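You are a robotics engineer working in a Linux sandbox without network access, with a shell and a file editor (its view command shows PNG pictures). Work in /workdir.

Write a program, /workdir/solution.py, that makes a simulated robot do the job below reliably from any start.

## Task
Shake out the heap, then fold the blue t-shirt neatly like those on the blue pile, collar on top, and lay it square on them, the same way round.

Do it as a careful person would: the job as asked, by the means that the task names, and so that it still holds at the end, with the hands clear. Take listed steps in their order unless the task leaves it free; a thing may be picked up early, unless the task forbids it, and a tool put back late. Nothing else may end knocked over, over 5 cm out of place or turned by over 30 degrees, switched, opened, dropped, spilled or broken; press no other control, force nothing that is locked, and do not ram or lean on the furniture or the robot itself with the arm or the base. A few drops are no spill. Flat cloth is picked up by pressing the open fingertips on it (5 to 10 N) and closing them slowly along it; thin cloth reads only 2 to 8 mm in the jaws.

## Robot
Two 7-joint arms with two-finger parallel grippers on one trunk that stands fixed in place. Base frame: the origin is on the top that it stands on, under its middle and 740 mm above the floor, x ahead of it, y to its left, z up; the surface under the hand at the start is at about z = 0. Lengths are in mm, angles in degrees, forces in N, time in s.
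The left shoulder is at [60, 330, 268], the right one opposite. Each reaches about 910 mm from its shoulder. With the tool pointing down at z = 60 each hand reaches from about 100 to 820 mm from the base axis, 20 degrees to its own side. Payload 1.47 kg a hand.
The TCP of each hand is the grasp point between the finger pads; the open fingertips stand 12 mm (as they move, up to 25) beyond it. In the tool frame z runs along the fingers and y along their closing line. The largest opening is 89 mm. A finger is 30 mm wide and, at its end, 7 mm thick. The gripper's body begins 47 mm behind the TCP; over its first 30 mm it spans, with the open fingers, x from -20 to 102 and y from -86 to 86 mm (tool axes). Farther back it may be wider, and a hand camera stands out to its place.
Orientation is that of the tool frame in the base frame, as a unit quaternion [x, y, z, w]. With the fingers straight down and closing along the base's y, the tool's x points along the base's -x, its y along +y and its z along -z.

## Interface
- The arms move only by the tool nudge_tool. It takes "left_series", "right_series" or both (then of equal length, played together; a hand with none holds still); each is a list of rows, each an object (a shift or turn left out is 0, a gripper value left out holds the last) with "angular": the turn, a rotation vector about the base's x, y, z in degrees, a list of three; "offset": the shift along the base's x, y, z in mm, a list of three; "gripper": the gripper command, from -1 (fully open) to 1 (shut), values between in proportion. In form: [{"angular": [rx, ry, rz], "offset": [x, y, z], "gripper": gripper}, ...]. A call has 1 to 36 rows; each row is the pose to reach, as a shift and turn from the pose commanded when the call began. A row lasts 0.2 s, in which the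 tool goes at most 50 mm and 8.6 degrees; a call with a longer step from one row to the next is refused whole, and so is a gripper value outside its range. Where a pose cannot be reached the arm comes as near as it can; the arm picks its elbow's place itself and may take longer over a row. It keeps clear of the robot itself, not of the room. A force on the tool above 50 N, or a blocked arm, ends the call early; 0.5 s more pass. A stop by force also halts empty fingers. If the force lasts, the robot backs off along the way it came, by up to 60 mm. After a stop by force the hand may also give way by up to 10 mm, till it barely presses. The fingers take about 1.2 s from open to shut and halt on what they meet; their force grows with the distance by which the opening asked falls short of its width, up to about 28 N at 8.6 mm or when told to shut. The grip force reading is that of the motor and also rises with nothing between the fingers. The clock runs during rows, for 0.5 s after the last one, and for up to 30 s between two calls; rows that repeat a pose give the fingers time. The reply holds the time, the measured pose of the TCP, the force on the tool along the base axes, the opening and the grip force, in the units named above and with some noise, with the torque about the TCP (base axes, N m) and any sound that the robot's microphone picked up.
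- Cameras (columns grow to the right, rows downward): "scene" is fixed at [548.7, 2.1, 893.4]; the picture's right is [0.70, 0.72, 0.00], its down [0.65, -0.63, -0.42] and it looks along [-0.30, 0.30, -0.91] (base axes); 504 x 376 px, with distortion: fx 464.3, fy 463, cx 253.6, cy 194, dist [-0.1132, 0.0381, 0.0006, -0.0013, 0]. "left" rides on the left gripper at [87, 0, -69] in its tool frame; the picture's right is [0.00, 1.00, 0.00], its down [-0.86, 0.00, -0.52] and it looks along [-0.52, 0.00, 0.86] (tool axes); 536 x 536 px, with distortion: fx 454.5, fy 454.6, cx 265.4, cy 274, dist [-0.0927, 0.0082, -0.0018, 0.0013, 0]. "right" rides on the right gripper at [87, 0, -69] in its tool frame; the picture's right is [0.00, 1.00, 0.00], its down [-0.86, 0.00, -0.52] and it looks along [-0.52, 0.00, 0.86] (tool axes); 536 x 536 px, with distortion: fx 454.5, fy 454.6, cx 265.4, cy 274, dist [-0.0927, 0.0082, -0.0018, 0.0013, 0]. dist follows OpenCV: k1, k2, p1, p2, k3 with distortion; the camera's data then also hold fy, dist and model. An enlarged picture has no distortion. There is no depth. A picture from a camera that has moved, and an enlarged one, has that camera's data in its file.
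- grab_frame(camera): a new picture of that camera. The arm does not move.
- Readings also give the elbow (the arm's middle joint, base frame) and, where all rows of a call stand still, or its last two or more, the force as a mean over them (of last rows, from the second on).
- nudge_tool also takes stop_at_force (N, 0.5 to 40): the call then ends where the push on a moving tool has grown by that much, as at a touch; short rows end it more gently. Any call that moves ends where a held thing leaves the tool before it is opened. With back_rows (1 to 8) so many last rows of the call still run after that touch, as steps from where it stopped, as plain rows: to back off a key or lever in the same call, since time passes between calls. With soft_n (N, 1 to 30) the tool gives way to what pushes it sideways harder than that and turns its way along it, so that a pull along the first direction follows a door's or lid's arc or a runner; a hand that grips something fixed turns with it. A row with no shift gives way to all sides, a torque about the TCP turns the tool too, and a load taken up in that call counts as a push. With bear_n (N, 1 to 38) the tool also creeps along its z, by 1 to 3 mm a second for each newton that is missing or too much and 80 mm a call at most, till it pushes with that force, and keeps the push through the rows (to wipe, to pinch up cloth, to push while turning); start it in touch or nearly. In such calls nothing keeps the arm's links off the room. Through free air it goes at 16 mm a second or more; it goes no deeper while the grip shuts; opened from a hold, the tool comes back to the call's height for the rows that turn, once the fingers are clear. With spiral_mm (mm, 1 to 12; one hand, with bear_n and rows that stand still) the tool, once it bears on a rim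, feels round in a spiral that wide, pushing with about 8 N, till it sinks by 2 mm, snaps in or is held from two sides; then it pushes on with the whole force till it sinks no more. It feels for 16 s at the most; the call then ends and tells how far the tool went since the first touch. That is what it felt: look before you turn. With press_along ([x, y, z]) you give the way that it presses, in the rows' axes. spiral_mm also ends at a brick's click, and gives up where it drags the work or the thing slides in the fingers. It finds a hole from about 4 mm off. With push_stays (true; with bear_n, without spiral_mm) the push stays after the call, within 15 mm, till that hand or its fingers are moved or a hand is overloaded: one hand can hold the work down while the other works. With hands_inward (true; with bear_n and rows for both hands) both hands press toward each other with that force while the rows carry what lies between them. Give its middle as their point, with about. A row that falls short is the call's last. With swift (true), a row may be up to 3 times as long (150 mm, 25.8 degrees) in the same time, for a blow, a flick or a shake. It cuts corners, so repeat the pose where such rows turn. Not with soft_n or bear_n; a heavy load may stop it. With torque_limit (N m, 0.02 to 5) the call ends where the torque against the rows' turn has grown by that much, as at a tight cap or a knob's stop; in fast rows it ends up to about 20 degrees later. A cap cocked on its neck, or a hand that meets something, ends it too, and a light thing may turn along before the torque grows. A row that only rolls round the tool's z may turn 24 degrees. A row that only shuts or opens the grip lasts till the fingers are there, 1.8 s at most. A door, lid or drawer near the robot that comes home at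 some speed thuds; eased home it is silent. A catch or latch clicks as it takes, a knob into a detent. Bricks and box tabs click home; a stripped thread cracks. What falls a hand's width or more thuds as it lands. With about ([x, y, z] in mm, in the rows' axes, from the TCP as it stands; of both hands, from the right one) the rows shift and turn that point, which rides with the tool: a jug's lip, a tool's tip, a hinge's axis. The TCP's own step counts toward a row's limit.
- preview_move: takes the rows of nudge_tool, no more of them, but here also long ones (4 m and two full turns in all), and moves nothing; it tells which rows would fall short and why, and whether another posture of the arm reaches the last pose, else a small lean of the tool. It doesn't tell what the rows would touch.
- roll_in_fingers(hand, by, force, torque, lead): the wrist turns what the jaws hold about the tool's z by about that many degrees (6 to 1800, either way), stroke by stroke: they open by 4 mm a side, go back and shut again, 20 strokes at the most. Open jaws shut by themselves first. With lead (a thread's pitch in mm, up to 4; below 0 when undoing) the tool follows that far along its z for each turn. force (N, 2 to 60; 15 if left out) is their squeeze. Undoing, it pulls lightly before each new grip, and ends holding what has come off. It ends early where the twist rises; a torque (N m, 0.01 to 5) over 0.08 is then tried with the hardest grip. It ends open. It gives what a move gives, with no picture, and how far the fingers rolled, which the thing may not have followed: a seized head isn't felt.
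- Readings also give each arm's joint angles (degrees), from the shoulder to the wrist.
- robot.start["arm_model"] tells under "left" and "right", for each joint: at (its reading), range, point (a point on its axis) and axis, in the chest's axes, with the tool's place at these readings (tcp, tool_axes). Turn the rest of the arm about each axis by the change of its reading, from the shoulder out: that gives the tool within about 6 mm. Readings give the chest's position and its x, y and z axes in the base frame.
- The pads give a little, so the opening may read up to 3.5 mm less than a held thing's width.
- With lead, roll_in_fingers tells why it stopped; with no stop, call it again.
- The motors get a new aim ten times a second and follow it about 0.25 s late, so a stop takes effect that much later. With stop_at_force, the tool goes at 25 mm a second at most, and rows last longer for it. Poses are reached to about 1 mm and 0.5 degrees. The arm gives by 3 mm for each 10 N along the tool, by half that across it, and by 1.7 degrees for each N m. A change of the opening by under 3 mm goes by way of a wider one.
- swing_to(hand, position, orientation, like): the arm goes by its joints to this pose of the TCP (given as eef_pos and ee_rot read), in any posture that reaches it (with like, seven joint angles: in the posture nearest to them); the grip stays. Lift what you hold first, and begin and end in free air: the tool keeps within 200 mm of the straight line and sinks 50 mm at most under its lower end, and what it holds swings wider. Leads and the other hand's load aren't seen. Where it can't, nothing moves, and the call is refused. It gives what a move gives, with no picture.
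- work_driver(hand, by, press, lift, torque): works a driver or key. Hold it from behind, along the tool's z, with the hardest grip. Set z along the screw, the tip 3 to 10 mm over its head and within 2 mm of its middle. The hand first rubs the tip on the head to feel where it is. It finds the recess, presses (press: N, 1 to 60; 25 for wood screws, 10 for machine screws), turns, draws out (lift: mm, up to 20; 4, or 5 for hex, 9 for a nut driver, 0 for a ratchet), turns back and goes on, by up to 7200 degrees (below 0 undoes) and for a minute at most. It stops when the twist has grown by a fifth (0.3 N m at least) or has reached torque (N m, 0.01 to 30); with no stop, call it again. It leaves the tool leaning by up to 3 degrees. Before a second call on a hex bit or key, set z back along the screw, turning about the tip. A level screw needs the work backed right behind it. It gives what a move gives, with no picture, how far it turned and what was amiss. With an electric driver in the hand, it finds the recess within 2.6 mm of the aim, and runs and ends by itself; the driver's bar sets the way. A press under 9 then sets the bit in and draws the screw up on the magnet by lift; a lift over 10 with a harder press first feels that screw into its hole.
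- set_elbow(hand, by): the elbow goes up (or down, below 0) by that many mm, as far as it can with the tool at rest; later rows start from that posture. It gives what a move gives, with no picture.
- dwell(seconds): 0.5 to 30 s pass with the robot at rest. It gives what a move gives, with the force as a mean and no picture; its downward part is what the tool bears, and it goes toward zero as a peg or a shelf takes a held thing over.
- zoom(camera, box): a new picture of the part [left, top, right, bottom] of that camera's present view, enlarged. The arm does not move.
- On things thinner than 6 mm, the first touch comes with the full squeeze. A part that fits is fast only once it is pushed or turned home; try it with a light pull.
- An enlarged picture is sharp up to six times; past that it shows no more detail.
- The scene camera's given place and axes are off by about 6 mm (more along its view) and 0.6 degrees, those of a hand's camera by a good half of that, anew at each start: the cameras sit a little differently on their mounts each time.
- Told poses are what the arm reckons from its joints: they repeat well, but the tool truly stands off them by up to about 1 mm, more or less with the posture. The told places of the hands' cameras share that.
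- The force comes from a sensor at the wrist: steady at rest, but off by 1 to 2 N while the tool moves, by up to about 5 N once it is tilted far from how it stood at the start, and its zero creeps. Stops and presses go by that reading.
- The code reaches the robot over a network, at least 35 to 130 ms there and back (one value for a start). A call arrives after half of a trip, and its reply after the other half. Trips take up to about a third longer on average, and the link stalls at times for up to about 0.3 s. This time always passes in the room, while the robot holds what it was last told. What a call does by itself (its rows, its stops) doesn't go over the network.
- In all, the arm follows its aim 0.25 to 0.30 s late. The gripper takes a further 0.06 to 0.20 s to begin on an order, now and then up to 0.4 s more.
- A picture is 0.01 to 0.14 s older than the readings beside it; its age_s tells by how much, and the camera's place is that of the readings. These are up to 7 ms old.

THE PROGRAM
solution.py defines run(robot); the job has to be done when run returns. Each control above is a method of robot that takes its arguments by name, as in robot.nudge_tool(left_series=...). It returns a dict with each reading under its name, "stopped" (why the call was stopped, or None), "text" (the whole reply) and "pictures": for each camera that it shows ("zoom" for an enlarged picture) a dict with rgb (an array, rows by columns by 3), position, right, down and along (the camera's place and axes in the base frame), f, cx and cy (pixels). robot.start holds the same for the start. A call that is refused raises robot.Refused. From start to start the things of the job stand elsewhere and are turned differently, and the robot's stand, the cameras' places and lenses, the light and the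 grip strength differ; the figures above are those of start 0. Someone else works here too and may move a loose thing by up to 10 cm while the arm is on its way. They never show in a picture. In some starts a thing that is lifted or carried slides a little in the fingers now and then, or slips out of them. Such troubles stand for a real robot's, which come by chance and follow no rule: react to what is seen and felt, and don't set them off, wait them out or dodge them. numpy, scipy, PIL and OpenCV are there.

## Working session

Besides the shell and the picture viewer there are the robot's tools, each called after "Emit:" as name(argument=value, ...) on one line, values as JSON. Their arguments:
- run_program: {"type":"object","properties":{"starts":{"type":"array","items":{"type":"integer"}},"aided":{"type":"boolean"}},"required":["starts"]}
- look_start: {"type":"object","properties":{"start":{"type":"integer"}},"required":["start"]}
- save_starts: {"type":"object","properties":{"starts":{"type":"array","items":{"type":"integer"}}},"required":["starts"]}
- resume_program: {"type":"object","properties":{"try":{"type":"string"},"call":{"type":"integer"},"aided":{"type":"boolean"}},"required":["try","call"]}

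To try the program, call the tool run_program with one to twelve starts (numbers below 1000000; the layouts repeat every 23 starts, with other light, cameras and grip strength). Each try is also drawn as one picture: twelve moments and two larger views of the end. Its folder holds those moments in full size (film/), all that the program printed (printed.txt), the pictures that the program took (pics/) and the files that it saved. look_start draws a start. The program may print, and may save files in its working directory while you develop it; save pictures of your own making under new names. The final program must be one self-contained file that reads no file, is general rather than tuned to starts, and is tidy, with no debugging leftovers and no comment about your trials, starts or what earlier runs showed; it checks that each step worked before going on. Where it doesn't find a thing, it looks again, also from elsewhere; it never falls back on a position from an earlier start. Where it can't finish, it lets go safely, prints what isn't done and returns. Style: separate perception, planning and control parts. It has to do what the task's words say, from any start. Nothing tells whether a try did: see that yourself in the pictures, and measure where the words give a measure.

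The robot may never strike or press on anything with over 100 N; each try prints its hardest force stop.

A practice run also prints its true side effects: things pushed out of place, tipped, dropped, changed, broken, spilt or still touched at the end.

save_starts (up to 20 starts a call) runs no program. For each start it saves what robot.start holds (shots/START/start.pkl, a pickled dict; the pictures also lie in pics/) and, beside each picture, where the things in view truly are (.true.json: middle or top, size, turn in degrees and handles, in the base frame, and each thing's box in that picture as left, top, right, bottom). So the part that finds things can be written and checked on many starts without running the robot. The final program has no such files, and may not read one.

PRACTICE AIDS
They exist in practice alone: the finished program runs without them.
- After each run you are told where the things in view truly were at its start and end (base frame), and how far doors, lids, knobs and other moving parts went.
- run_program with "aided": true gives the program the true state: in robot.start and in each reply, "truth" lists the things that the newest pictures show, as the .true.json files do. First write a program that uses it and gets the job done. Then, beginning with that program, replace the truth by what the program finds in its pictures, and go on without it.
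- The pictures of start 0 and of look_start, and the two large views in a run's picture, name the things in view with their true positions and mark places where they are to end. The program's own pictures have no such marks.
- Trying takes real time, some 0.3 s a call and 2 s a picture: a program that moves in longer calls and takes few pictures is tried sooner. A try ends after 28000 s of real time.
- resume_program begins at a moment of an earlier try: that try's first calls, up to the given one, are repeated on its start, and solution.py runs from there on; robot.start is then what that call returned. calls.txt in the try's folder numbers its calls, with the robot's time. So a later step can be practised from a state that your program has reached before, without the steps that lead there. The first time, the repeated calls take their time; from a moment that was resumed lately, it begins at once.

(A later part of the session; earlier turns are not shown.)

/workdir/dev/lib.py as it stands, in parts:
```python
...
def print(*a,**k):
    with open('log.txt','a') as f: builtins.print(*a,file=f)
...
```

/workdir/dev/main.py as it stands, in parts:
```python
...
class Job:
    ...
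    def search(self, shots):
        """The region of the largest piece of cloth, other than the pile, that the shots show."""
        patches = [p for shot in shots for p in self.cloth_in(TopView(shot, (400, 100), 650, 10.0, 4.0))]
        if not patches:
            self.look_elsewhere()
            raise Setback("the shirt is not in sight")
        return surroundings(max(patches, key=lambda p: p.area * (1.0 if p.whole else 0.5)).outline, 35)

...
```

```bash
cd /workdir/runs; for d in 023_start23*; do echo == $d; grep '^>>' $d/log.txt | cut -c1-170 | uniq -c | head -60; done
```

```text
== 023_start2300
      1 >> table [(45, 750), (-135, 1500), (135, 252), (-45, 546)] 1
      1 >> Setback: the pile could not be measured
      1 >> table [(45, 750), (-135, 1500), (135, 252), (-45, 546)] 1
      1 >> Setback: the arms have no free way to the next step
      1 >> table [(45, 750), (-135, 1500), (135, 252), (-45, 546)] 1
      1 >> Setback: the pile is not in sight
      1 >> table [(45, 750), (-135, 1500), (135, 252), (-45, 546)] 0
      1 >> Setback: the pile is not in sight
      1 >> table [(45, 750), (-135, 1500), (135, 252), (-45, 552)] 1
      1 >> Setback: the pile is not in sight
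      1 >> table [(46, 750), (-135, 1500), (136, 252), (-44, 552)] 0
      1 >> Setback: the arms have no free way to the next step
      1 >> table [(45, 750), (-135, 1500), (135, 252), (-45, 546)] 0
      1 >> Setback: the pile is not in sight
      1 >> table [(45, 750), (-135, 1500), (135, 258), (-45, 552)] 1
      1 >> Setback: the pile is not in sight
      1 >> table [(45, 750), (-135, 1500), (135, 252), (-45, 546)] 0
      1 >> Setback: the pile is not in sight
      1 >> table [(45, 750), (-135, 1500), (135, 258), (-45, 552)] 1
      1 >> Setback: the pile is not in sight
      1 >> table [(45, 750), (-135, 1500), (135, 252), (-45, 546)] 0
      1 >> Setback: the pile is not in sight
      1 >> table [(45, 750), (-135, 1500), (135, 258), (-45, 546)] 1
      1 >> Setback: the pile is not in sight
      1 >> table [(45, 750), (-135, 1500), (135, 252), (-45, 546)] 0
      1 >> Setback: the pile is not in sight
      1 >> table [(45, 750), (-135, 1500), (135, 258), (-45, 552)] 1
      1 >> Setback: the pile is not in sight
      1 >> Not done: the shirt does not lie neatly folded on the pile.
== 023_start2301
      1 >> table [(44, 750), (-136, 1500), (134, 264), (-45, 540)] 1
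      1 >> pile [356. 474.] 142.8 218 178 28
      1 >> spread: area 27 hem None print False
      1 >>   plan ('left', 'right') (0, 0) 27
      1 >> pinch {'left': 2.4, 'right': 4.8}
      1 >> spread: area 97 hem 310 print True
      1 >>   plan ('left', 'right') (180, 0) 14
      1 >> pinch {'left': 2.8, 'right': 2.8}
      1 >> spread: area 139 hem 300 print False
      1 >>   flat? length 428 misfit 3.4 sleeves [0.1  1.09] Frame(origin=array([241.05604223, 217.90039334]), angle=np.float64(-45.43249259340314))
      1 >>   plan ('left', 'right') (0, 180) 4
      1 >>   plan ('left', 'right') (180, 180) -107
      1 >> pinch {'left': 4.0, 'right': 2.8}
      1 >> spread: area 135 hem 301 print False
      1 >>   flat? length 432 misfit 3.6 sleeves [0.1  0.44] Frame(origin=array([244.68315233, 232.55652622]), angle=np.float64(-47.01916977198664))
      1 >>   plan ('left', 'right') (0, 180) 15
      1 >> pinch {'left': 3.2, 'right': 2.8}
      1 >> spread: area 131 hem 301 print False
      1 >>   flat? length 429 misfit 3.7 sleeves [0.07 0.41] Frame(origin=array([251.10927127, 227.93446728]), angle=np.float64(-47.21188179597152))
      1 >>   plan ('left', 'right') (0, 180) 14
      1 >> pinch {'left': 8.4, 'right': 4.8}
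      1 >> spread: area 133 hem 301 print False
      1 >>   flat? length 430 misfit 2.6 sleeves [0.17 0.39] Frame(origin=array([240.72780227, 218.72316321]), angle=np.float64(-45.11997980113949))
      1 >>   plan ('left', 'right') (0, 180) 9
      1 >> pinch {'left': 3.6, 'right': 3.6}
      1 >> spread: area 133 hem 297 print False
      1 >>   flat? length 431 misfit 2.8 sleeves [0.19 0.41] Frame(origin=array([250.01080572, 222.12522897]), angle=np.float64(-46.444492468515136))
      1 >>   plan ('left', 'right') (0, 180) 7
      1 >> pinch {'left': 4.0, 'right': 4.0}
      1 >> spread: area 134 hem 300 print False
      1 >>   flat? length 426 misfit 2.7 sleeves [0.23 0.46] Frame(origin=array([254.85580388, 228.02387139]), angle=np.float64(-47.34525494780894))
      1 >>   plan ('left', 'right') (0, 180) 11
      1 >> pinch {'left': 4.4, 'right': 4.0}
      1 >> spread: area 133 hem 293 print False
      1 >>   flat? length 430 misfit 2.7 sleeves [0.23 0.38] Frame(origin=array([246.89275683, 216.56037781]), angle=np.float64(-44.946597567654976))
      1 >>   plan ('left', 'right') (0, 180) 7
      1 >> pinch {'left': 4.4, 'right': 8.4}
      1 >> spread: area 134 hem 289 print False
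      1 >>   flat? length 431 misfit 3.2 sleeves [0.26 0.43] Frame(origin=array([252.52527601, 222.59952722]), angle=np.float64(-46.99085472984211))
      1 >>   plan ('left', 'right') (0, 180) 9
      1 >> pinch {'left': 4.4, 'right': 4.8}
      1 >> spread: area 134 hem 306 print False
      1 >>   flat? length 425 misfit 3.1 sleeves [0.23 0.5 ] Frame(origin=array([249.64098676, 224.11386144]), angle=np.float64(-46.63775378819662))
      1 >>   plan ('left', 'right') (0, 180) 12
      1 >> pinch {'left': 4.4, 'right': 4.8}
      1 >> spread: area 134 hem 293 print False
      1 >>   flat? length 428 misfit 3.0 sleeves [0.28 0.49] Frame(origin=array([250.53903315, 217.16184036]), angle=np.float64(-45.68181173367964))
      1 >>   plan ('left', 'right') (0, 180) 9
      1 >> pinch {'left': 4.4, 'right': 4.8}
      1 >> spread: area 134 hem 298 print False
      1 >>   flat? length 425 misfit 2.7 sleeves [0.26 0.44] Frame(origin=array([242.52360165, 210.49159515]), angle=np.float64(-45.15610027551611))
      1 >>   plan ('left', 'right') (0, 180) 10
      1 >> pinch {'left': 3.6, 'right': 5.2}
      1 >> Not done: the shirt does not lie neatly folded on the pile.
== 023_start2302
      1 >> table [(45, 846), (-135, 1500), (135, 246), (-45, 546)] 1
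      1 >> pile [406. 493.] 134.8 219 179 34
      1 >> spread: area 28 hem None print False
      1 >>   plan ('left', 'right') (0, 0) 33
      1 >> pinch {'left': 2.7, 'right': 3.6}
      1 >> spread: area 99 hem 312 print True
      1 >>   plan ('left', 'right') (0, 0) 19
      1 >> pinch {'left': 4.5, 'right': 3.3}
      1 >> spread: area 150 hem 327 print False
      1 >>   flat? length 436 misfit 1.6 sleeves [1.07 1.15] Frame(origin=array([244.42245313, 221.29664738]), angle=np.float64(-45.48663132745753))
      1 >> side: misfit 1.6 Frame(origin=array([244.42245313, 221.29664738]), angle=np.float64(-45.48663132745753))
      1 >>   cuff [111. 227.] corner [414. 149.]
      1 >>   plan ('left', 'right') (0, 180) 13
      1 >> pinch {'left': 3.9, 'right': 3.9}
      1 >> side: misfit 1.8 Frame(origin=array([251.36711099, 222.51423648]), angle=np.float64(-44.66548425218423))
      1 >>   cuff [105. 230.] corner [407. 151.]
      1 >>   plan ('left', 'right') (180, 0) 19
      1 >> pinch {'left': 3.6, 'right': 3.3}
      1 >> half: strip 439 168 out 17 [(60, 85, 83), (130, 83, 84), (200, 83, 82), (300, 84, 83), (400, 80, 84)]
      1 >>   plan ('left', 'right') (180, 180) -26
      1 >>   plan ('left', 'right') (180, 180) -6
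      1 >>   plan ('left', 'right') (180, 180) -1
      1 >>   grips [array([433.,  74.]), array([435., -74.])]
      1 >> pinch {'left': 2.4, 'right': 2.7}
      1 >> pile [406. 493.] 135.0 219 180 34
      1 >> Setback: the robot refused a move: it found no way there; nothing moved
      1 >> pile [405. 493.] 135.3 218 180 34
      1 >> Setback: the robot refused a move: it found no way there; nothing moved
      1 >> pile [406. 493.] 134.8 218 179 34
      1 >> Setback: the robot refused a move: it found no way there; nothing moved
      1 >> pile [406. 493.] 135.2 218 180 34
      1 >> Setback: the robot refused a move: it found no way there; nothing moved
      1 >> pile [406. 494.] 135.1 219 180 34
      1 >> Setback: the robot refused a move: it found no way there; nothing moved
      1 >> pile [406. 493.] 135.1 219 180 34
      1 >> Setback: the robot refused a move: it found no way there; nothing moved
      1 >> pile [406. 493.] 135.7 219 179 34
      1 >> Setback: the robot refused a move: it found no way there; nothing moved
      1 >> Not done: the shirt does not lie neatly folded on the pile.
== 023_start2304
      1 >> table [(45, 858), (-135, 1500), (135, 252), (-45, 552)] 1
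      1 >> Setback: the pile is not where it was
      1 >> table [(45, 858), (-135, 1500), (135, 252), (-45, 552)] 1
      1 >> Setback: the pile is not in sight
      1 >> table [(45, 858), (-135, 1500), (135, 252), (-45, 552)] 1
      1 >> Setback: the pile is not in sight
      1 >> table [(45, 858), (-135, 1500), (135, 252), (-45, 552)] 1
      1 >> Setback: the pile is not in sight
      1 >> table [(45, 858), (-135, 1500), (135, 252), (-45, 552)] 1
      1 >> Setback: the pile is not in sight
      1 >> table [(45, 858), (-135, 1500), (135, 252), (-45, 552)] 1
      1 >> Setback: the pile is not in sight
      1 >> table [(45, 858), (-135, 270), (135, 252), (-45, 552)] 1
      1 >> Setback: the pile is not in sight
      1 >> table [(45, 858), (-135, 1500), (135, 252), (-45, 552)] 1
      1 >> Setback: the pile is not in sight
      1 >> table [(45, 858), (-135, 270), (135, 252), (-45, 552)] 1
      1 >> Setback: the pile is not in sight
      1 >> table [(45, 858), (-135, 1500), (135, 252), (-45, 552)] 1
      1 >> Setback: the pile is not in sight
      1 >> table [(45, 858), (-135, 270), (135, 252), (-45, 552)] 1
      1 >> Setback: the pile is not in sight
      1 >> table [(45, 858), (-135, 450), (135, 252), (-45, 552)] 1
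      1 >> Setback: the pile is not in sight
      1 >> table [(45, 858), (-135, 270), (135, 252), (-45, 552)] 1
      1 >> Setback: the pile is not in sight
      1 >> table [(45, 858), (-135, 450), (135, 252), (-45, 552)] 1
      1 >> Setback: the pile is not in sight
      1 >> Not done: the shirt does not lie neatly folded on the pile.
== 023_start2305
      1 >> table [(1, 750), (-179, 48), (91, 744), (-89, 1500)] 1
      1 >> pile [116. 549.] -168.9 217 177 38
      1 >> spread: area 28 hem None print False
      4 >>   plan () () -999
      1 >>   plan ('left',) (180,) 144
      1 >> pinch {'left': 3.6}
      1 >> spread: area 53 hem None print True
      1 >>   plan ('left', 'right') (0, 180) 45
      1 >> pinch {'left': 3.2, 'right': 2.8}
      1 >> spread: area 105 hem 319 print True
      1 >>   plan ('left', 'right') (180, 180) 18
      1 >> pinch {'left': 3.6, 'right': 3.6}
      1 >> spread: area 143 hem 314 print False
      1 >>   flat? length 431 misfit 1.2 sleeves [0.92 0.43] Frame(origin=array([ 238.59150555, -222.21440995]), angle=np.float64(44.861574256696485))
      1 >>   plan ('left', 'right') (0, 0) 19
      1 >> pinch {'left': 3.6, 'right': 8.4}
      1 >> spread: area 143 hem 314 print False
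      1 >>   flat? length 433 misfit 2.3 sleeves [0.77 0.36] Frame(origin=array([ 244.85677681, -234.69233229]), angle=np.float64(46.534130773547076))
      1 >>   plan ('left', 'right') (0, 180) 19
      1 >> pinch {'left': 4.1, 'right': 4.1}
      1 >> spread: area 141 hem 313 print False
      1 >>   flat? length 433 misfit 2.5 sleeves [0.37 0.47] Frame(origin=array([ 236.07348384, -220.63503418]), angle=np.float64(43.848492814310475))
      1 >>   plan ('left', 'right') (0, 0) 19
      1 >> pinch {'left': 8.0, 'right': 7.1}
      1 >> spread: area 142 hem 313 print False
      1 >>   flat? length 433 misfit 2.6 sleeves [0.52 0.4 ] Frame(origin=array([ 248.16647385, -227.38392634]), angle=np.float64(45.668605888290585))
      1 >>   plan ('left', 'right') (0, 180) 19
      1 >> pinch {'left': 7.6, 'right': 4.3}
      1 >> spread: area 140 hem 311 print False
      1 >>   flat? length 426 misfit 2.4 sleeves [0.43 0.53] Frame(origin=array([ 257.3344322, -234.2192727]), angle=np.float64(47.07720040804065))
      1 >>   plan ('left', 'right') (0, 180) 19
      1 >> pinch {'left': 3.6, 'right': 4.1}
      1 >> spread: area 140 hem 324 print False
      1 >>   flat? length 422 misfit 2.4 sleeves [0.57 0.4 ] Frame(origin=array([ 259.02671845, -237.5395568 ]), angle=np.float64(47.11865992654975))
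      1 >>   plan ('left', 'right') (0, 180) 18
      1 >> pinch {'left': 4.1, 'right': 8.0}
      1 >> spread: area 138 hem 320 print False
      1 >>   flat? length 421 misfit 2.3 sleeves [0.48 0.47] Frame(origin=array([ 251.44859451, -221.29548361]), angle=np.float64(45.43377110356096))
      1 >> side: misfit 2.3 Frame(origin=array([ 251.45067278, -221.29736714]), angle=np.float64(45.43418903953034))
      1 >>   cuff [117. 177.] corner [398. 152.]
      1 >>   plan ('right', 'left') (0, 180) 58
      1 >> pinch {'right': 3.6, 'left': 3.2}
      1 >> side: misfit 2.4 Frame(origin=array([ 251.32685553, -215.77518243]), angle=np.float64(45.73830108753873))
      1 >>   cuff [113. 179.] corner [397. 149.]
      1 >>   plan ('right', 'left') (180, 0) 20
      1 >> pinch {'right': 3.6, 'left': 3.2}
      1 >> half: strip 443 161 out 15 [(60, 80, 78), (130, 79, 79), (200, 78, 81), (300, 81, 80), (400, 77, 77)]
      1 >>   plan ('left', 'right') (0, 0) -26
      1 >>   plan ('left', 'right') (0, 0) 2
      1 >>   plan ('left', 'right') (0, 0) 24
      1 >>   grips [array([430.,  74.]), array([434., -74.])]
      1 >> pinch {'left': 3.6, 'right': 4.1}
      1 >> Not done: the shirt does not lie neatly folded on the pile.
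== 023_start2306
      1 >> table [(45, 762), (-135, 1500), (135, 252), (-45, 552)] 1
      1 >> pile [362. 476.] 132.9 225 184 17
      1 >> spread: area 28 hem None print False
      1 >>   plan ('left', 'right') (0, 0) 28
      1 >> pinch {'left': 4.1, 'right': 0.0}
      1 >> pinch {'right': 3.1}
      1 >> spread: area 90 hem 308 print True
      1 >>   plan ('left', 'right') (0, 0) 20
      1 >> pinch {'left': 3.1, 'right': 3.7}
      1 >> spread: area 140 hem 296 print False
      1 >>   flat? length 439 misfit 3.3 sleeves [0.11 0.96] Frame(origin=array([231.46638537, 228.01872159]), angle=np.float64(-44.94600525682176))
      1 >>   plan ('left', 'right') (0, 180) 20
      1 >> pinch {'left': 3.1, 'right': 3.7}
      1 >> spread: area 140 hem 300 print False
      1 >>   flat? length 436 misfit 2.0 sleeves [0.13 0.78] Frame(origin=array([219.84292983, 225.64757315]), angle=np.float64(-44.25358464887768))
      1 >>   plan ('left', 'right') (0, 180) 21
      1 >> pinch {'left': 2.7, 'right': 6.8}
      1 >> spread: area 137 hem 306 print False
      1 >>   flat? length 434 misfit 2.3 sleeves [0.09 0.43] Frame(origin=array([232.99761631, 223.48849099]), angle=np.float64(-44.87662127682211))
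      1 >>   plan ('left', 'right') (0, 180) 20
      1 >> pinch {'left': 4.4, 'right': 4.4}
      1 >> spread: area 137 hem 313 print False
      1 >>   flat? length 431 misfit 2.4 sleeves [0.17 0.36] Frame(origin=array([236.26299812, 221.31338427]), angle=np.float64(-45.32593714539655))
      1 >>   plan ('left', 'right') (0, 180) 19
      1 >> pinch {'left': 3.7, 'right': 4.1}
      1 >> spread: area 136 hem 310 print False
      1 >>   flat? length 433 misfit 2.1 sleeves [0.19 0.48] Frame(origin=array([250.29411639, 227.42465888]), angle=np.float64(-47.16032579564978))
      1 >>   plan ('left', 'right') (0, 180) 19
      1 >> pinch {'left': 8.2, 'right': 4.1}
      1 >> spread: area 137 hem 313 print False
      1 >>   flat? length 433 misfit 2.0 sleeves [0.18 0.49] Frame(origin=array([243.73868957, 224.09748102]), angle=np.float64(-46.27186894385159))
      1 >>   plan ('left', 'right') (0, 180) 18
      1 >> pinch {'left': 3.7, 'right': 3.7}
      1 >> spread: area 138 hem 313 print False
      1 >>   flat? length 432 misfit 2.1 sleeves [0.18 0.4 ] Frame(origin=array([241.5313375 , 224.05193517]), angle=np.float64(-45.892740078781685))
      1 >>   plan ('left', 'right') (0, 180) 19
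      1 >> pinch {'left': 7.5, 'right': 3.7}
      1 >> spread: area 138 hem 313 print False
      1 >>   flat? length 430 misfit 2.2 sleeves [0.13 0.47] Frame(origin=array([244.12180003, 226.178366  ]), angle=np.float64(-46.73277888537814))
      1 >>   plan ('left', 'right') (0, 180) 19
      1 >> pinch {'left': 4.1, 'right': 3.7}
      1 >> spread: area 139 hem 310 print False
      1 >>   flat? length 434 misfit 2.2 sleeves [0.2  0.57] Frame(origin=array([240.82216928, 224.35767279]), angle=np.float64(-45.86190508178356))
      1 >>   plan ('left', 'right') (0, 180) 20
      1 >> pinch {'left': 4.8, 'right': 4.1}
      1 >> spread: area 139 hem 317 print False
      1 >>   flat? length 430 misfit 2.2 sleeves [0.19 0.55] Frame(origin=array([241.42698621, 223.73756668]), angle=np.float64(-46.216127999443756))
      1 >>   plan ('left', 'right') (0, 180) 19
      1 >> pinch {'left': 3.7, 'right': 4.1}
      1 >> spread: area 138 hem 315 print False
      1 >>   flat? length 429 misfit 2.1 sleeves [0.21 0.34] Frame(origin=array([240.59131843, 222.55680018]), angle=np.float64(-45.680448658974))
      1 >>   plan ('left', 'right') (0, 180) 19
      1 >> pinch {'left': 4.4, 'right': 4.1}
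      1 >> Not done: the shirt does not lie neatly folded on the pile.
== 023_start2307
      1 >> table [(45, 744), (-135, 1500), (135, 252), (-45, 540)] 1
      1 >> pile [329. 448.] 134.1 217 178 29
      1 >> spread: area 27 hem None print False
      1 >>   plan ('left', 'right') (0, 180) 25
      1 >> pinch {'left': 2.3, 'right': 3.2}
      1 >> spread: area 98 hem 309 print True
      1 >>   plan ('left', 'right') (0, 0) 11
      1 >> pinch {'left': 2.9, 'right': 2.9}
      1 >> spread: area 145 hem 301 print False
      1 >>   flat? length 442 misfit 1.8 sleeves [0.38 1.  ] Frame(origin=array([210.92999358, 195.98460346]), angle=np.float64(-44.165292627869576))
      1 >>   plan ('left', 'right') (180, 180) 1
      1 >>   plan ('left', 'right') (180, 180) -97
      1 >> pinch {'left': 2.9, 'right': 4.0}
      1 >> spread: area 141 hem 314 print False
      1 >>   flat? length 439 misfit 1.9 sleeves [0.22 0.2 ] Frame(origin=array([208.78896532, 209.1773732 ]), angle=np.float64(-44.49469094173435))
      1 >>   plan ('left', 'right') (180, 180) 5
      1 >> pinch {'left': 3.2, 'right': 4.0}
      1 >> spread: area 142 hem 315 print False
      1 >>   flat? length 441 misfit 2.5 sleeves [0.28 0.34] Frame(origin=array([211.68377963, 204.8543178 ]), angle=np.float64(-44.88282433900645))
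      1 >>   plan ('left', 'right') (180, 180) 5
      1 >> pinch {'left': 3.2, 'right': 3.6}
      1 >> spread: area 144 hem 318 print False
      1 >>   flat? length 442 misfit 2.8 sleeves [0.34 0.43] Frame(origin=array([214.35765789, 206.67626816]), angle=np.float64(-45.34151908999843))
      1 >>   plan ('left', 'right') (180, 180) 5
      1 >>   plan ('left', 'right') (180, 180) -90
      1 >> pinch {'left': 3.6, 'right': 3.2}
      1 >> spread: area 143 hem 317 print False
      1 >>   flat? length 442 misfit 2.8 sleeves [0.27 0.41] Frame(origin=array([214.40290502, 209.62481344]), angle=np.float64(-45.810797244189644))
      1 >>   plan ('left', 'right') (180, 180) 5
      1 >>   plan ('left', 'right') (180, 180) -90
      1 >> pinch {'left': 3.6, 'right': 4.0}
      1 >> spread: area 143 hem 314 print False
      1 >>   flat? length 441 misfit 2.8 sleeves [0.36 0.48] Frame(origin=array([222.50671533, 212.10854254]), angle=np.float64(-46.468977674888606))
      1 >>   plan ('left', 'right') (180, 180) 5
      1 >> pinch {'left': 3.2, 'right': 3.6}
      1 >> spread: area 142 hem 311 print False
      1 >>   flat? length 437 misfit 2.5 sleeves [0.39 0.32] Frame(origin=array([214.08628443, 209.13123686]), angle=np.float64(-45.92286357743126))
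      1 >>   plan ('left', 'right') (180, 180) 6
      1 >> pinch {'left': 4.0, 'right': 4.0}
      1 >> spread: area 143 hem 313 print False
      1 >>   flat? length 436 misfit 2.5 sleeves [0.43 0.38] Frame(origin=array([222.77040166, 213.07731322]), angle=np.float64(-47.17921437758946))
      1 >>   plan ('left', 'right') (180, 180) 6
      1 >> pinch {'left': 4.0, 'right': 4.0}
      1 >> spread: area 142 hem 314 print False
      1 >>   flat? length 433 misfit 2.7 sleeves [0.4  0.38] Frame(origin=array([221.65164152, 208.02497277]), angle=np.float64(-46.04049646947851))
      1 >>   plan ('left', 'right') (180, 180) 6
      1 >> pinch {'left': 4.3, 'right': 2.9}
      1 >> spread: area 142 hem 309 print False
      1 >>   flat? length 435 misfit 2.5 sleeves [0.4  0.46] Frame(origin=array([224.97648362, 217.13065351]), angle=np.float64(-46.90933412008599))
      1 >>   plan ('left', 'right') (180, 180) 7
      1 >> pinch {'left': 4.3, 'right': 3.2}
      1 >> spread: area 142 hem 306 print False
      1 >>   flat? length 439 misfit 2.6 sleeves [0.41 0.34] Frame(origin=array([213.58899783, 200.11668239]), angle=np.float64(-44.05998459406703))
      1 >>   plan ('left', 'right') (180, 180) 6
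      1 >> pinch {'left': 4.0, 'right': 3.2}
      1 >> Not done: the shirt does not lie neatly folded on the pile.
== 023_start2308
      1 >> table [(45, 654), (-135, 1500), (135, 252), (-45, 552)] 1
      1 >> pile [294. 436.] 135.0 215 176 48
      1 >> spread: area 29 hem None print False
      1 >>   plan ('left', 'right') (0, 180) 5
      1 >>   plan () () -999
      1 >>   plan ('left', 'right') (0, 180) 14
      1 >> pinch {'left': 2.9, 'right': 1.3}
      1 >> pinch {'right': 3.2}
      2 >> Setback: the left hand fell short of its goal
     12 >> Setback: the robot refused a move: it found no way there; nothing moved
      1 >> Not done: the shirt does not lie neatly folded on the pile.
```

```bash
cd /workdir/runs; ls 023_start2301 023_start2301/pics | head -80; sed -n 1,90p 023_start2301/log.txt | cut -c1-230
```

```text
023_start2301:
calls.txt
film
film.png
log.txt
main_used.py
pics
printed.txt
solution.py

023_start2301/pics:
000_left.json
000_left.png
000_right.json
000_right.png
000_scene.json
000_scene.png
001_scene.json
001_scene.png
002_left.json
002_left.png
003_right.json
003_right.png
005_left.json
005_left.png
008_left.json
008_left.png
010_right.json
010_right.png
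013_right.json
013_right.png
015_left.json
015_left.png
018_left.json
018_left.png
022_left.json
022_left.png
027_left.json
027_left.png
028_right.json
028_right.png
043_left.json
043_left.png
048_left.json
048_left.png
049_right.json
049_right.png
063_left.json
063_left.png
068_left.json
068_left.png
069_right.json
069_right.png
082_left.json
082_left.png
086_left.json
086_left.png
087_right.json
087_right.png
100_left.json
100_left.png
105_left.json
105_left.png
106_right.json
106_right.png
118_left.json
118_left.png
123_left.json
123_left.png
124_right.json
124_right.png
136_left.json
136_left.png
140_left.json
140_left.png
141_right.json
141_right.png
153_left.json
153_left.png
157_left.json
   T {'centre': [487.0, 148.0, 36.0], 'corners': [[425.0, 224.0, 11.0], [460.0, 34.0, 5.0], [541.0, 68.0, 13.0], [506.0, 266.0, 6.0]], 'top_z': 125.0, 'own_corners': [[427.0, 199.0, 2.0], [489.0, 161.0, 2.0], [464.0, 47.0, 1.0], [
   P ([359.0, 472.0, 31.0], -127.0)
#1 [1] look scene
#2 [2] look left
#3 [3] look right
#4 [6] t=3.4 swing   l[396, 507, 302] g88.8 F0 r[462, -13, 309] g88.8 F0 l dq2 [-61, -22, 28, 123, 10, 76, 22] 
#5 [7] look left
#6 [10] t=6.6 swing   l[396, 507, 302] g88.8 F0 r[462, -13, 309] g88.8 F0 l dq1 [-60, -22, 27, 123, 10, 76, -97] 
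#7 [18] look left
#8 [21] t=9.8 swing   l[396, 507, 302] g88.8 F0 r[462, -13, 309] g88.8 F1 r dq4 [31, 6, 7, 95, -1, 77, -21] 
#9 [22] look right
#10 [25] t=13.0 swing   l[396, 507, 302] g88.8 F0 r[462, -13, 309] g88.8 F0 r dq1 [26, 6, 12, 96, -1, 77, 99] 
#11 [29] look right
>> table [(44, 750), (-136, 1500), (134, 264), (-45, 540)] 1
#12 [34] t=17.2 swing   l[317, 451, 375] g88.8 F1 r[462, -13, 309] g88.8 F1 l dq0 [-24, -64, 0, 149, 0, 63, 0] 
#13 [35] look left
#14 [40] t=21.6 swing   l[218, 404, 374] g88.8 F1 r[462, -13, 309] g88.8 F0 l dq161 [-65, -56, 4, 134, -157, -76, 143] 
#15 [42] look left
>> pile [356. 474.] 142.8 218 178 28
#16 [45] t=24.6 swing   l[482, 326, 610] g88.8 F2 r[462, -13, 309] g88.8 F0 l dq7 [-19, -44, 1, 136, -72, -13, 64] 
#17 [47] t=26.9 swing   l[460, 162, 375] g88.8 F1 r[462, -13, 309] g88.8 F0 l dq0 [22, -31, 0, 134, 0, 46, 0] 
#18 [49] look left
>> spread: area 27 hem None print False
>>   plan ('left', 'right') (0, 0) 27
#19 [53] t=30.4 nudge 1  l[460, 163, 376] g34.4 F1 r[462, -13, 309] g34.0 F0 
#20 [54] t=31.8 swing   l[482, 266, 168] g34.4 F0 r[462, -13, 309] g34.0 F0 l dq5 [13, -3, -5, 131, 0, 52, 9] 
#21 [58] t=37.2 swing   l[482, 265, 168] g34.4 F0 r[486, 42, 169] g34.0 F0 r dq5 [36, 21, 5, 98, -2, 60, -138] 
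#22 [60] look left
#23 [62] look right
#24 [68] t=38.8 nudge 4  l[482, 266, 31] g34.4 F1 r[487, 42, 31] g34.0 F1 
#25 [95] t=41.2 nudge 9 ['bear_n'] l[484, 265, 30] g2.4 F6 r[487, 43, 28] g4.8 F7 
>> pinch {'left': 2.4, 'right': 4.8}
#26 [136] t=44.1 nudge 11  l[529, 292, 446] g2.0 F0 r[320, 17, 446] g4.4 F0 
#27 [166] t=46.8 nudge 5 ['stop_at_force'] l[554, 324, 446] g1.6 F1 r[295, -14, 447] g4.4 F1 J[4.2, 9.1, -4.0, 69.4, 0.2, 101.4, -37.6][41.6, -11.8, 9.5, 92.8, 2.3, 99.0, -90.7] ["stopped in row 3 (left hand): the force on the too
#28 [201] t=50.6 nudge 12 ['swift'] l[555, 324, 449] g1.6 F1 r[296, -14, 448] g4.4 F1 
#29 [227] t=54.4 nudge 15  l[706, 208, 34] g1.6 F1 r[447, -129, 34] g4.4 F1 
#30 [236] t=56.4 nudge 6  l[706, 208, 166] g29.6 F0 r[446, -129, 165] g30.4 F0 
#31 [238] t=58.4 swing   l[474, 118, 555] g29.6 F0 r[446, -129, 165] g30.4 F0 l dq3 [14, -12, 2, 86, 21, 82, -41] 
#32 [240] t=60.6 swing   l[474, 118, 555] g29.6 F0 r[260, 16, 240] g30.4 F0 r dq1 [59, -13, 0, 129, 0, 64, -115] 
#33 [242] t=62.4 nudge 1  l[475, 118, 555] g88.8 F0 r[260, 16, 240] g30.4 F0 
#34 [243] look left
   T {'centre': [489.0, 84.0, 8.0], 'corners': [[416.0, 313.0, 2.0], [251.0, 41.0, 8.0], [454.0, -141.0, 5.0], [723.0, 202.0, 8.0]], 'top_z': 31.0, 'own_corners': [[416.0, 313.0, 2.0], [251.0, 41.0, 8.0], [427.0, -131.0, 1.0], [70
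>> spread: area 97 hem 310 print True
>>   plan ('left', 'right') (180, 0) 14
#35 [245] t=65.3 nudge 1  l[475, 118, 555] g34.0 F0 r[260, 16, 240] g34.4 F0 
#36 [247] t=67.6 swing   l[411, 293, 169] g34.0 F1 r[260, 16, 240] g34.4 F0 l dq1 [7, -18, -1, 145, 0, 52, -114] 
#37 [250] t=70.7 swing   l[412, 293, 169] g34.0 F0 r[270, 57, 169] g34.4 F0 r dq11 [50, -1, 10, 128, 0, 52, 2] 
#38 [251] look left
#39 [252] look right
#40 [255] t=72.2 nudge 4  l[411, 292, 30] g34.0 F0 r[269, 57, 30] g34.4 F0 
#41 [277] t=75.2 nudge 9 ['bear_n'] l[413, 292, 26] g2.8 F6 r[271, 59, 26] g2.8 F6 
>> pinch {'left': 2.8, 'right': 2.8}
#42 [304] t=78.4 nudge 13  l[480, 172, 496] g2.8 F1 r[286, -24, 496] g2.8 F1 
#43 [335] t=82.2 nudge 12 ['swift'] l[482, 171, 498] g2.8 F0 r[289, -21, 499] g2.8 F1 
#44 [367] t=85.4 nudge 11 ['swift'] l[626, 27, 35] g2.8 F1 r[433, -166, 34] g2.8 F0 
#45 [379] t=88.0 nudge 6  l[628, 27, 164] g30.4 F0 r[432, -167, 165] g30.4 F0 
#46 [381] t=90.2 swing   l[373, 107, 555] g30.4 F0 r[432, -167, 165] g30.4 F0 l dq1 [21, -26, 0, 97, 22, 86, -43] 
#47 [383] t=91.5 swing   l[373, 107, 555] g30.4 F0 r[332, -231, 239] g30.4 F0 r dq0 [19, -37, 0, 147, 0, 69, -20] 
#48 [384] t=94.0 nudge 1  l[373, 107, 556] g88.8 F0 r[332, -231, 239] g30.4 F0 
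#49 [386] look left
   T {'centre': [379.0, 66.0, 4.0], 'corners': [[407.0, 301.0, 10.0], [137.0, -23.0, 8.0], [450.0, -191.0, 6.0], [648.0, 20.0, 14.0]], 'top_z': 23.0, 'own_corners': [[641.0, 23.0, 22.0], [435.0, -184.0, 14.0], [137.0, -23.0, 8.0],
>> spread: area 139 hem 300 print False
>>   flat? length 428 misfit 3.4 sleeves [0.1  1.09] Frame(origin=array([241.05604223, 217.90039334]), angle=np.float64(-45.43249259340314))
>>   plan ('left', 'right') (0, 180) 4
>>   plan ('left', 'right') (180, 180) -107
#50 [389] t=96.3 nudge 1  l[373, 107, 556] g34.4 F0 r[332, -231, 239] g34.4 F0 
#51 [390] t=98.4 swing   l[633, 12, 169] g34.4 F0 r[332, -231, 239] g34.4 F0 l dq1 [28, 40, 1, 68, -1, 70, -106] 
#52 [392] t=99.8 swing   l[633, 13, 169] g34.4 F0 r[449, -175, 169] g34.4 F0 r dq1 [20, -5, 0, 133, 0, 52, -22] 
#53 [393] look left
#54 [394] look right
#55 [399] t=101.5 nudge 4  l[634, 12, 29] g34.4 F0 r[449, -176, 30] g34.4 F0 
#56 [420] t=103.9 nudge 9 ['bear_n'] l[635, 11, 27] g4.0 F6 r[450, -175, 27] g2.8 F6 
>> pinch {'left': 4.0, 'right': 2.8}
#57 [447] t=107.8 nudge 15  l[476, 169, 495] g3.6 F1 r[290, -19, 496] g2.8 F1 
#58 [494] t=111.8 nudge 12 ['swift'] l[479, 167, 499] g3.6 F0 r[291, -19, 498] g2.8 F0 
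#59 [534] t=115.6 nudge 11 ['swift'] l[624, 22, 34] g3.6 F1 r[436, -163, 34] g2.8 F1 
#60 [551] t=117.4 nudge 6  l[622, 23, 163] g29.6 F1 r[437, -164, 165] g30.4 F1 
#61 [553] t=119.7 swing   l[374, 108, 556] g29.6 F0 r[437, -163, 165] g30.4 F0 l dq2 [19, -26, 0, 97, 22, 87, -44] 
#62 [554] t=121.2 swing   l[374, 107, 556] g29.6 F0 r[332, -231, 240] g30.4 F0 r dq0 [19, -37, 0, 147, 0, 69, -20] 
#63 [556] t=123.6 nudge 1  l[373, 108, 556] g88.8 F0 r[332, -231, 240] g30.4 F0 
#64 [558] look left
   T {'centre': [381.0, 78.0, 4.0], 'corners': [[150.0, 51.0, 9.0], [429.0, -189.0, 10.0], [647.0, 24.0, 14.0], [411.0, 308.0, 15.0]], 'top_z': 25.0, 'own_corners': [[638.0, 25.0, 16.0], [429.0, -189.0, 10.0], [198.0, 58.0, 1.0], 
>> spread: area 135 hem 301 print False
>>   flat? length 432 misfit 3.6 sleeves [0.1  0.44] Frame(origin=array([244.68315233, 232.55652622]), angle=np.float64(-47.01916977198664))
>>   plan ('left', 'right') (0, 180) 15
#65 [560] t=125.8 nudge 1  l[373, 108, 556] g33.5 F0 r[332, -231, 239] g34.4 F0 
#66 [562] t=128.1 swing   l[631, 17, 169] g33.5 F0 r[332, -231, 240] g34.4 F0 l dq0 [28, 39, 0, 70, 0, 69, -107] 
#67 [564] t=129.5 swing   l[631, 18, 169] g33.5 F0 r[440, -166, 168] g34.4 F0 r dq2 [21, -6, 2, 134, 0, 52, -21] 
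#68 [565] look left
#69 [566] look right
```

View /workdir/runs/023_start2301/film.png

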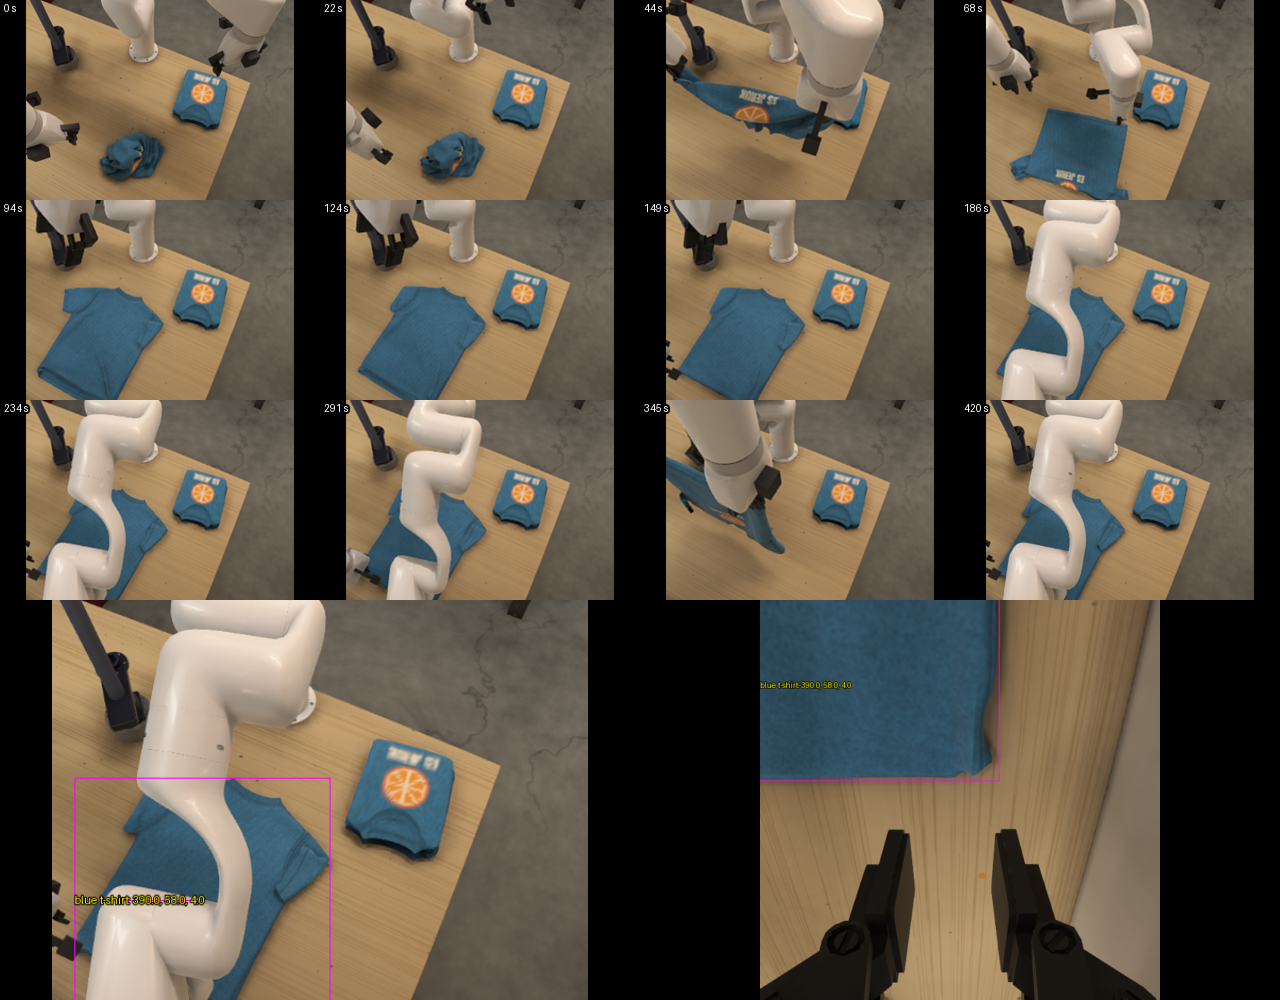

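```bash
cd /workdir/runs; cat ../dev/mont.py; python3 - <<'EOF'
import re,glob
out=[]
for d in ['2301','2302','2305','2306','2307']:
    L=open(f'023_start{d}/log.txt').read().split('\n')
    last=None;k=0
    for l in L:
        m=re.match(r'#(\d+) \[\d+\] look (\w+)',l)
        if m: last=(int(m[1]),m[2])
        if l.startswith('>> spread: area') and 'hem None' not in l and k<4:
            fs=sorted(glob.glob(f'023_start{d}/pics/*_{last[1]}.png'))
            print(d,last,l[:60]); k+=1
EOF
head -30 023_start2301/calls.txt
```

```text
import cv2,numpy as np,sys,glob
# usage: mont.py out cols size files...
out,cols,size=sys.argv[1],int(sys.argv[2]),int(sys.argv[3])
ims=[]
for f in sys.argv[4:]:
    im=cv2.imread(f); s=size/max(im.shape[:2]); im=cv2.resize(im,None,fx=s,fy=s,interpolation=cv2.INTER_AREA if s<1 else cv2.INTER_CUBIC)
    ims.append((f,im))
H=max(i.shape[0] for f,i in ims); W=max(i.shape[1] for f,i in ims); T=[]
for f,im in ims:
    c=np.zeros((H,W,3),np.uint8); c[:im.shape[0],:im.shape[1]]=im
    p=f.split('/'); cv2.putText(c,(p[1].split('start')[-1]+' ' if len(p)>2 else '')+p[-1][:-4],(3,14),0,0.5,(0,0,255),1,cv2.LINE_AA); T.append(c)
while len(T)%cols: T.append(np.zeros_like(T[0]))
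cv2.imwrite(out,np.vstack([np.hstack(T[i:i+cols]) for i in range(0,len(T),cols)]))
2301 (34, 'left') >> spread: area 97 hem 310 print True
2301 (49, 'left') >> spread: area 139 hem 300 print False
2301 (64, 'left') >> spread: area 135 hem 301 print False
2301 (79, 'left') >> spread: area 131 hem 301 print False
2302 (34, 'left') >> spread: area 99 hem 312 print True
2302 (49, 'left') >> spread: area 150 hem 327 print False
2305 (44, 'right') >> spread: area 105 hem 319 print True
2305 (60, 'right') >> spread: area 143 hem 314 print False
2305 (75, 'right') >> spread: area 143 hem 314 print False
2305 (90, 'right') >> spread: area 141 hem 313 print False
2306 (37, 'left') >> spread: area 90 hem 308 print True
2306 (52, 'left') >> spread: area 140 hem 296 print False
2306 (67, 'left') >> spread: area 140 hem 300 print False
2306 (82, 'left') >> spread: area 137 hem 306 print False
2307 (34, 'right') >> spread: area 98 hem 309 print True
2307 (49, 'right') >> spread: area 145 hem 301 print False
2307 (66, 'right') >> spread: area 141 hem 314 print False
2307 (82, 'right') >> spread: area 142 hem 315 print False
1 0.1 s grab_frame
2 0.1 s grab_frame
3 0.2 s grab_frame
4 3.4 s swing_to
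5 3.4 s grab_frame
6 6.6 s swing_to
7 6.6 s grab_frame
8 9.8 s swing_to
9 9.8 s grab_frame
10 13.0 s swing_to
11 13.0 s grab_frame
12 17.2 s swing_to
13 17.2 s grab_frame
14 21.6 s swing_to
15 21.6 s grab_frame
16 24.6 s swing_to
17 26.9 s swing_to
18 26.9 s grab_frame
19 30.4 s nudge_tool
20 31.8 s swing_to
21 37.2 s swing_to
22 37.3 s grab_frame
23 37.4 s grab_frame
24 38.8 s nudge_tool
25 41.2 s nudge_tool
26 44.1 s nudge_tool
27 46.8 s nudge_tool
28 50.6 s nudge_tool
29 54.4 s nudge_tool
30 56.4 s nudge_tool
```

```bash
cd /workdir; cat > dev/looks.py <<'EOF'
import re,glob,sys
def looks(d):
    """[(call, camera, file, following '>>' lines)]"""
    fs=[f for f in sorted(glob.glob(d+'/pics/*.png')) if '/000_' not in f]
    out=[];k=0
    for l in open(d+'/log.txt').read().split('\n'):
        m=re.match(r'#(\d+) \[\d+\] look (\w+)',l)
        if m: out.append((int(m[1]),m[2],fs[k] if k<len(fs) else None,[])); k+=1
        elif l.startswith('>>') and out: out[-1][3].append(l[3:])
    return out
if __name__=='__main__':
    pat=sys.argv[1]; n=int(sys.argv[2])
    for d in sys.argv[3:]:
        for x in [x for x in looks(d) if any(re.search(pat,t) for t in x[3])][:n]: print(x[2])
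EOF
python3 dev/mont.py view/a.png 4 400 $(python3 dev/looks.py 'spread.*hem [0-9]' 4 runs/023_start2301 runs/023_start2306 runs/023_start2307 runs/023_start2305)
```

```text
(no output)
```

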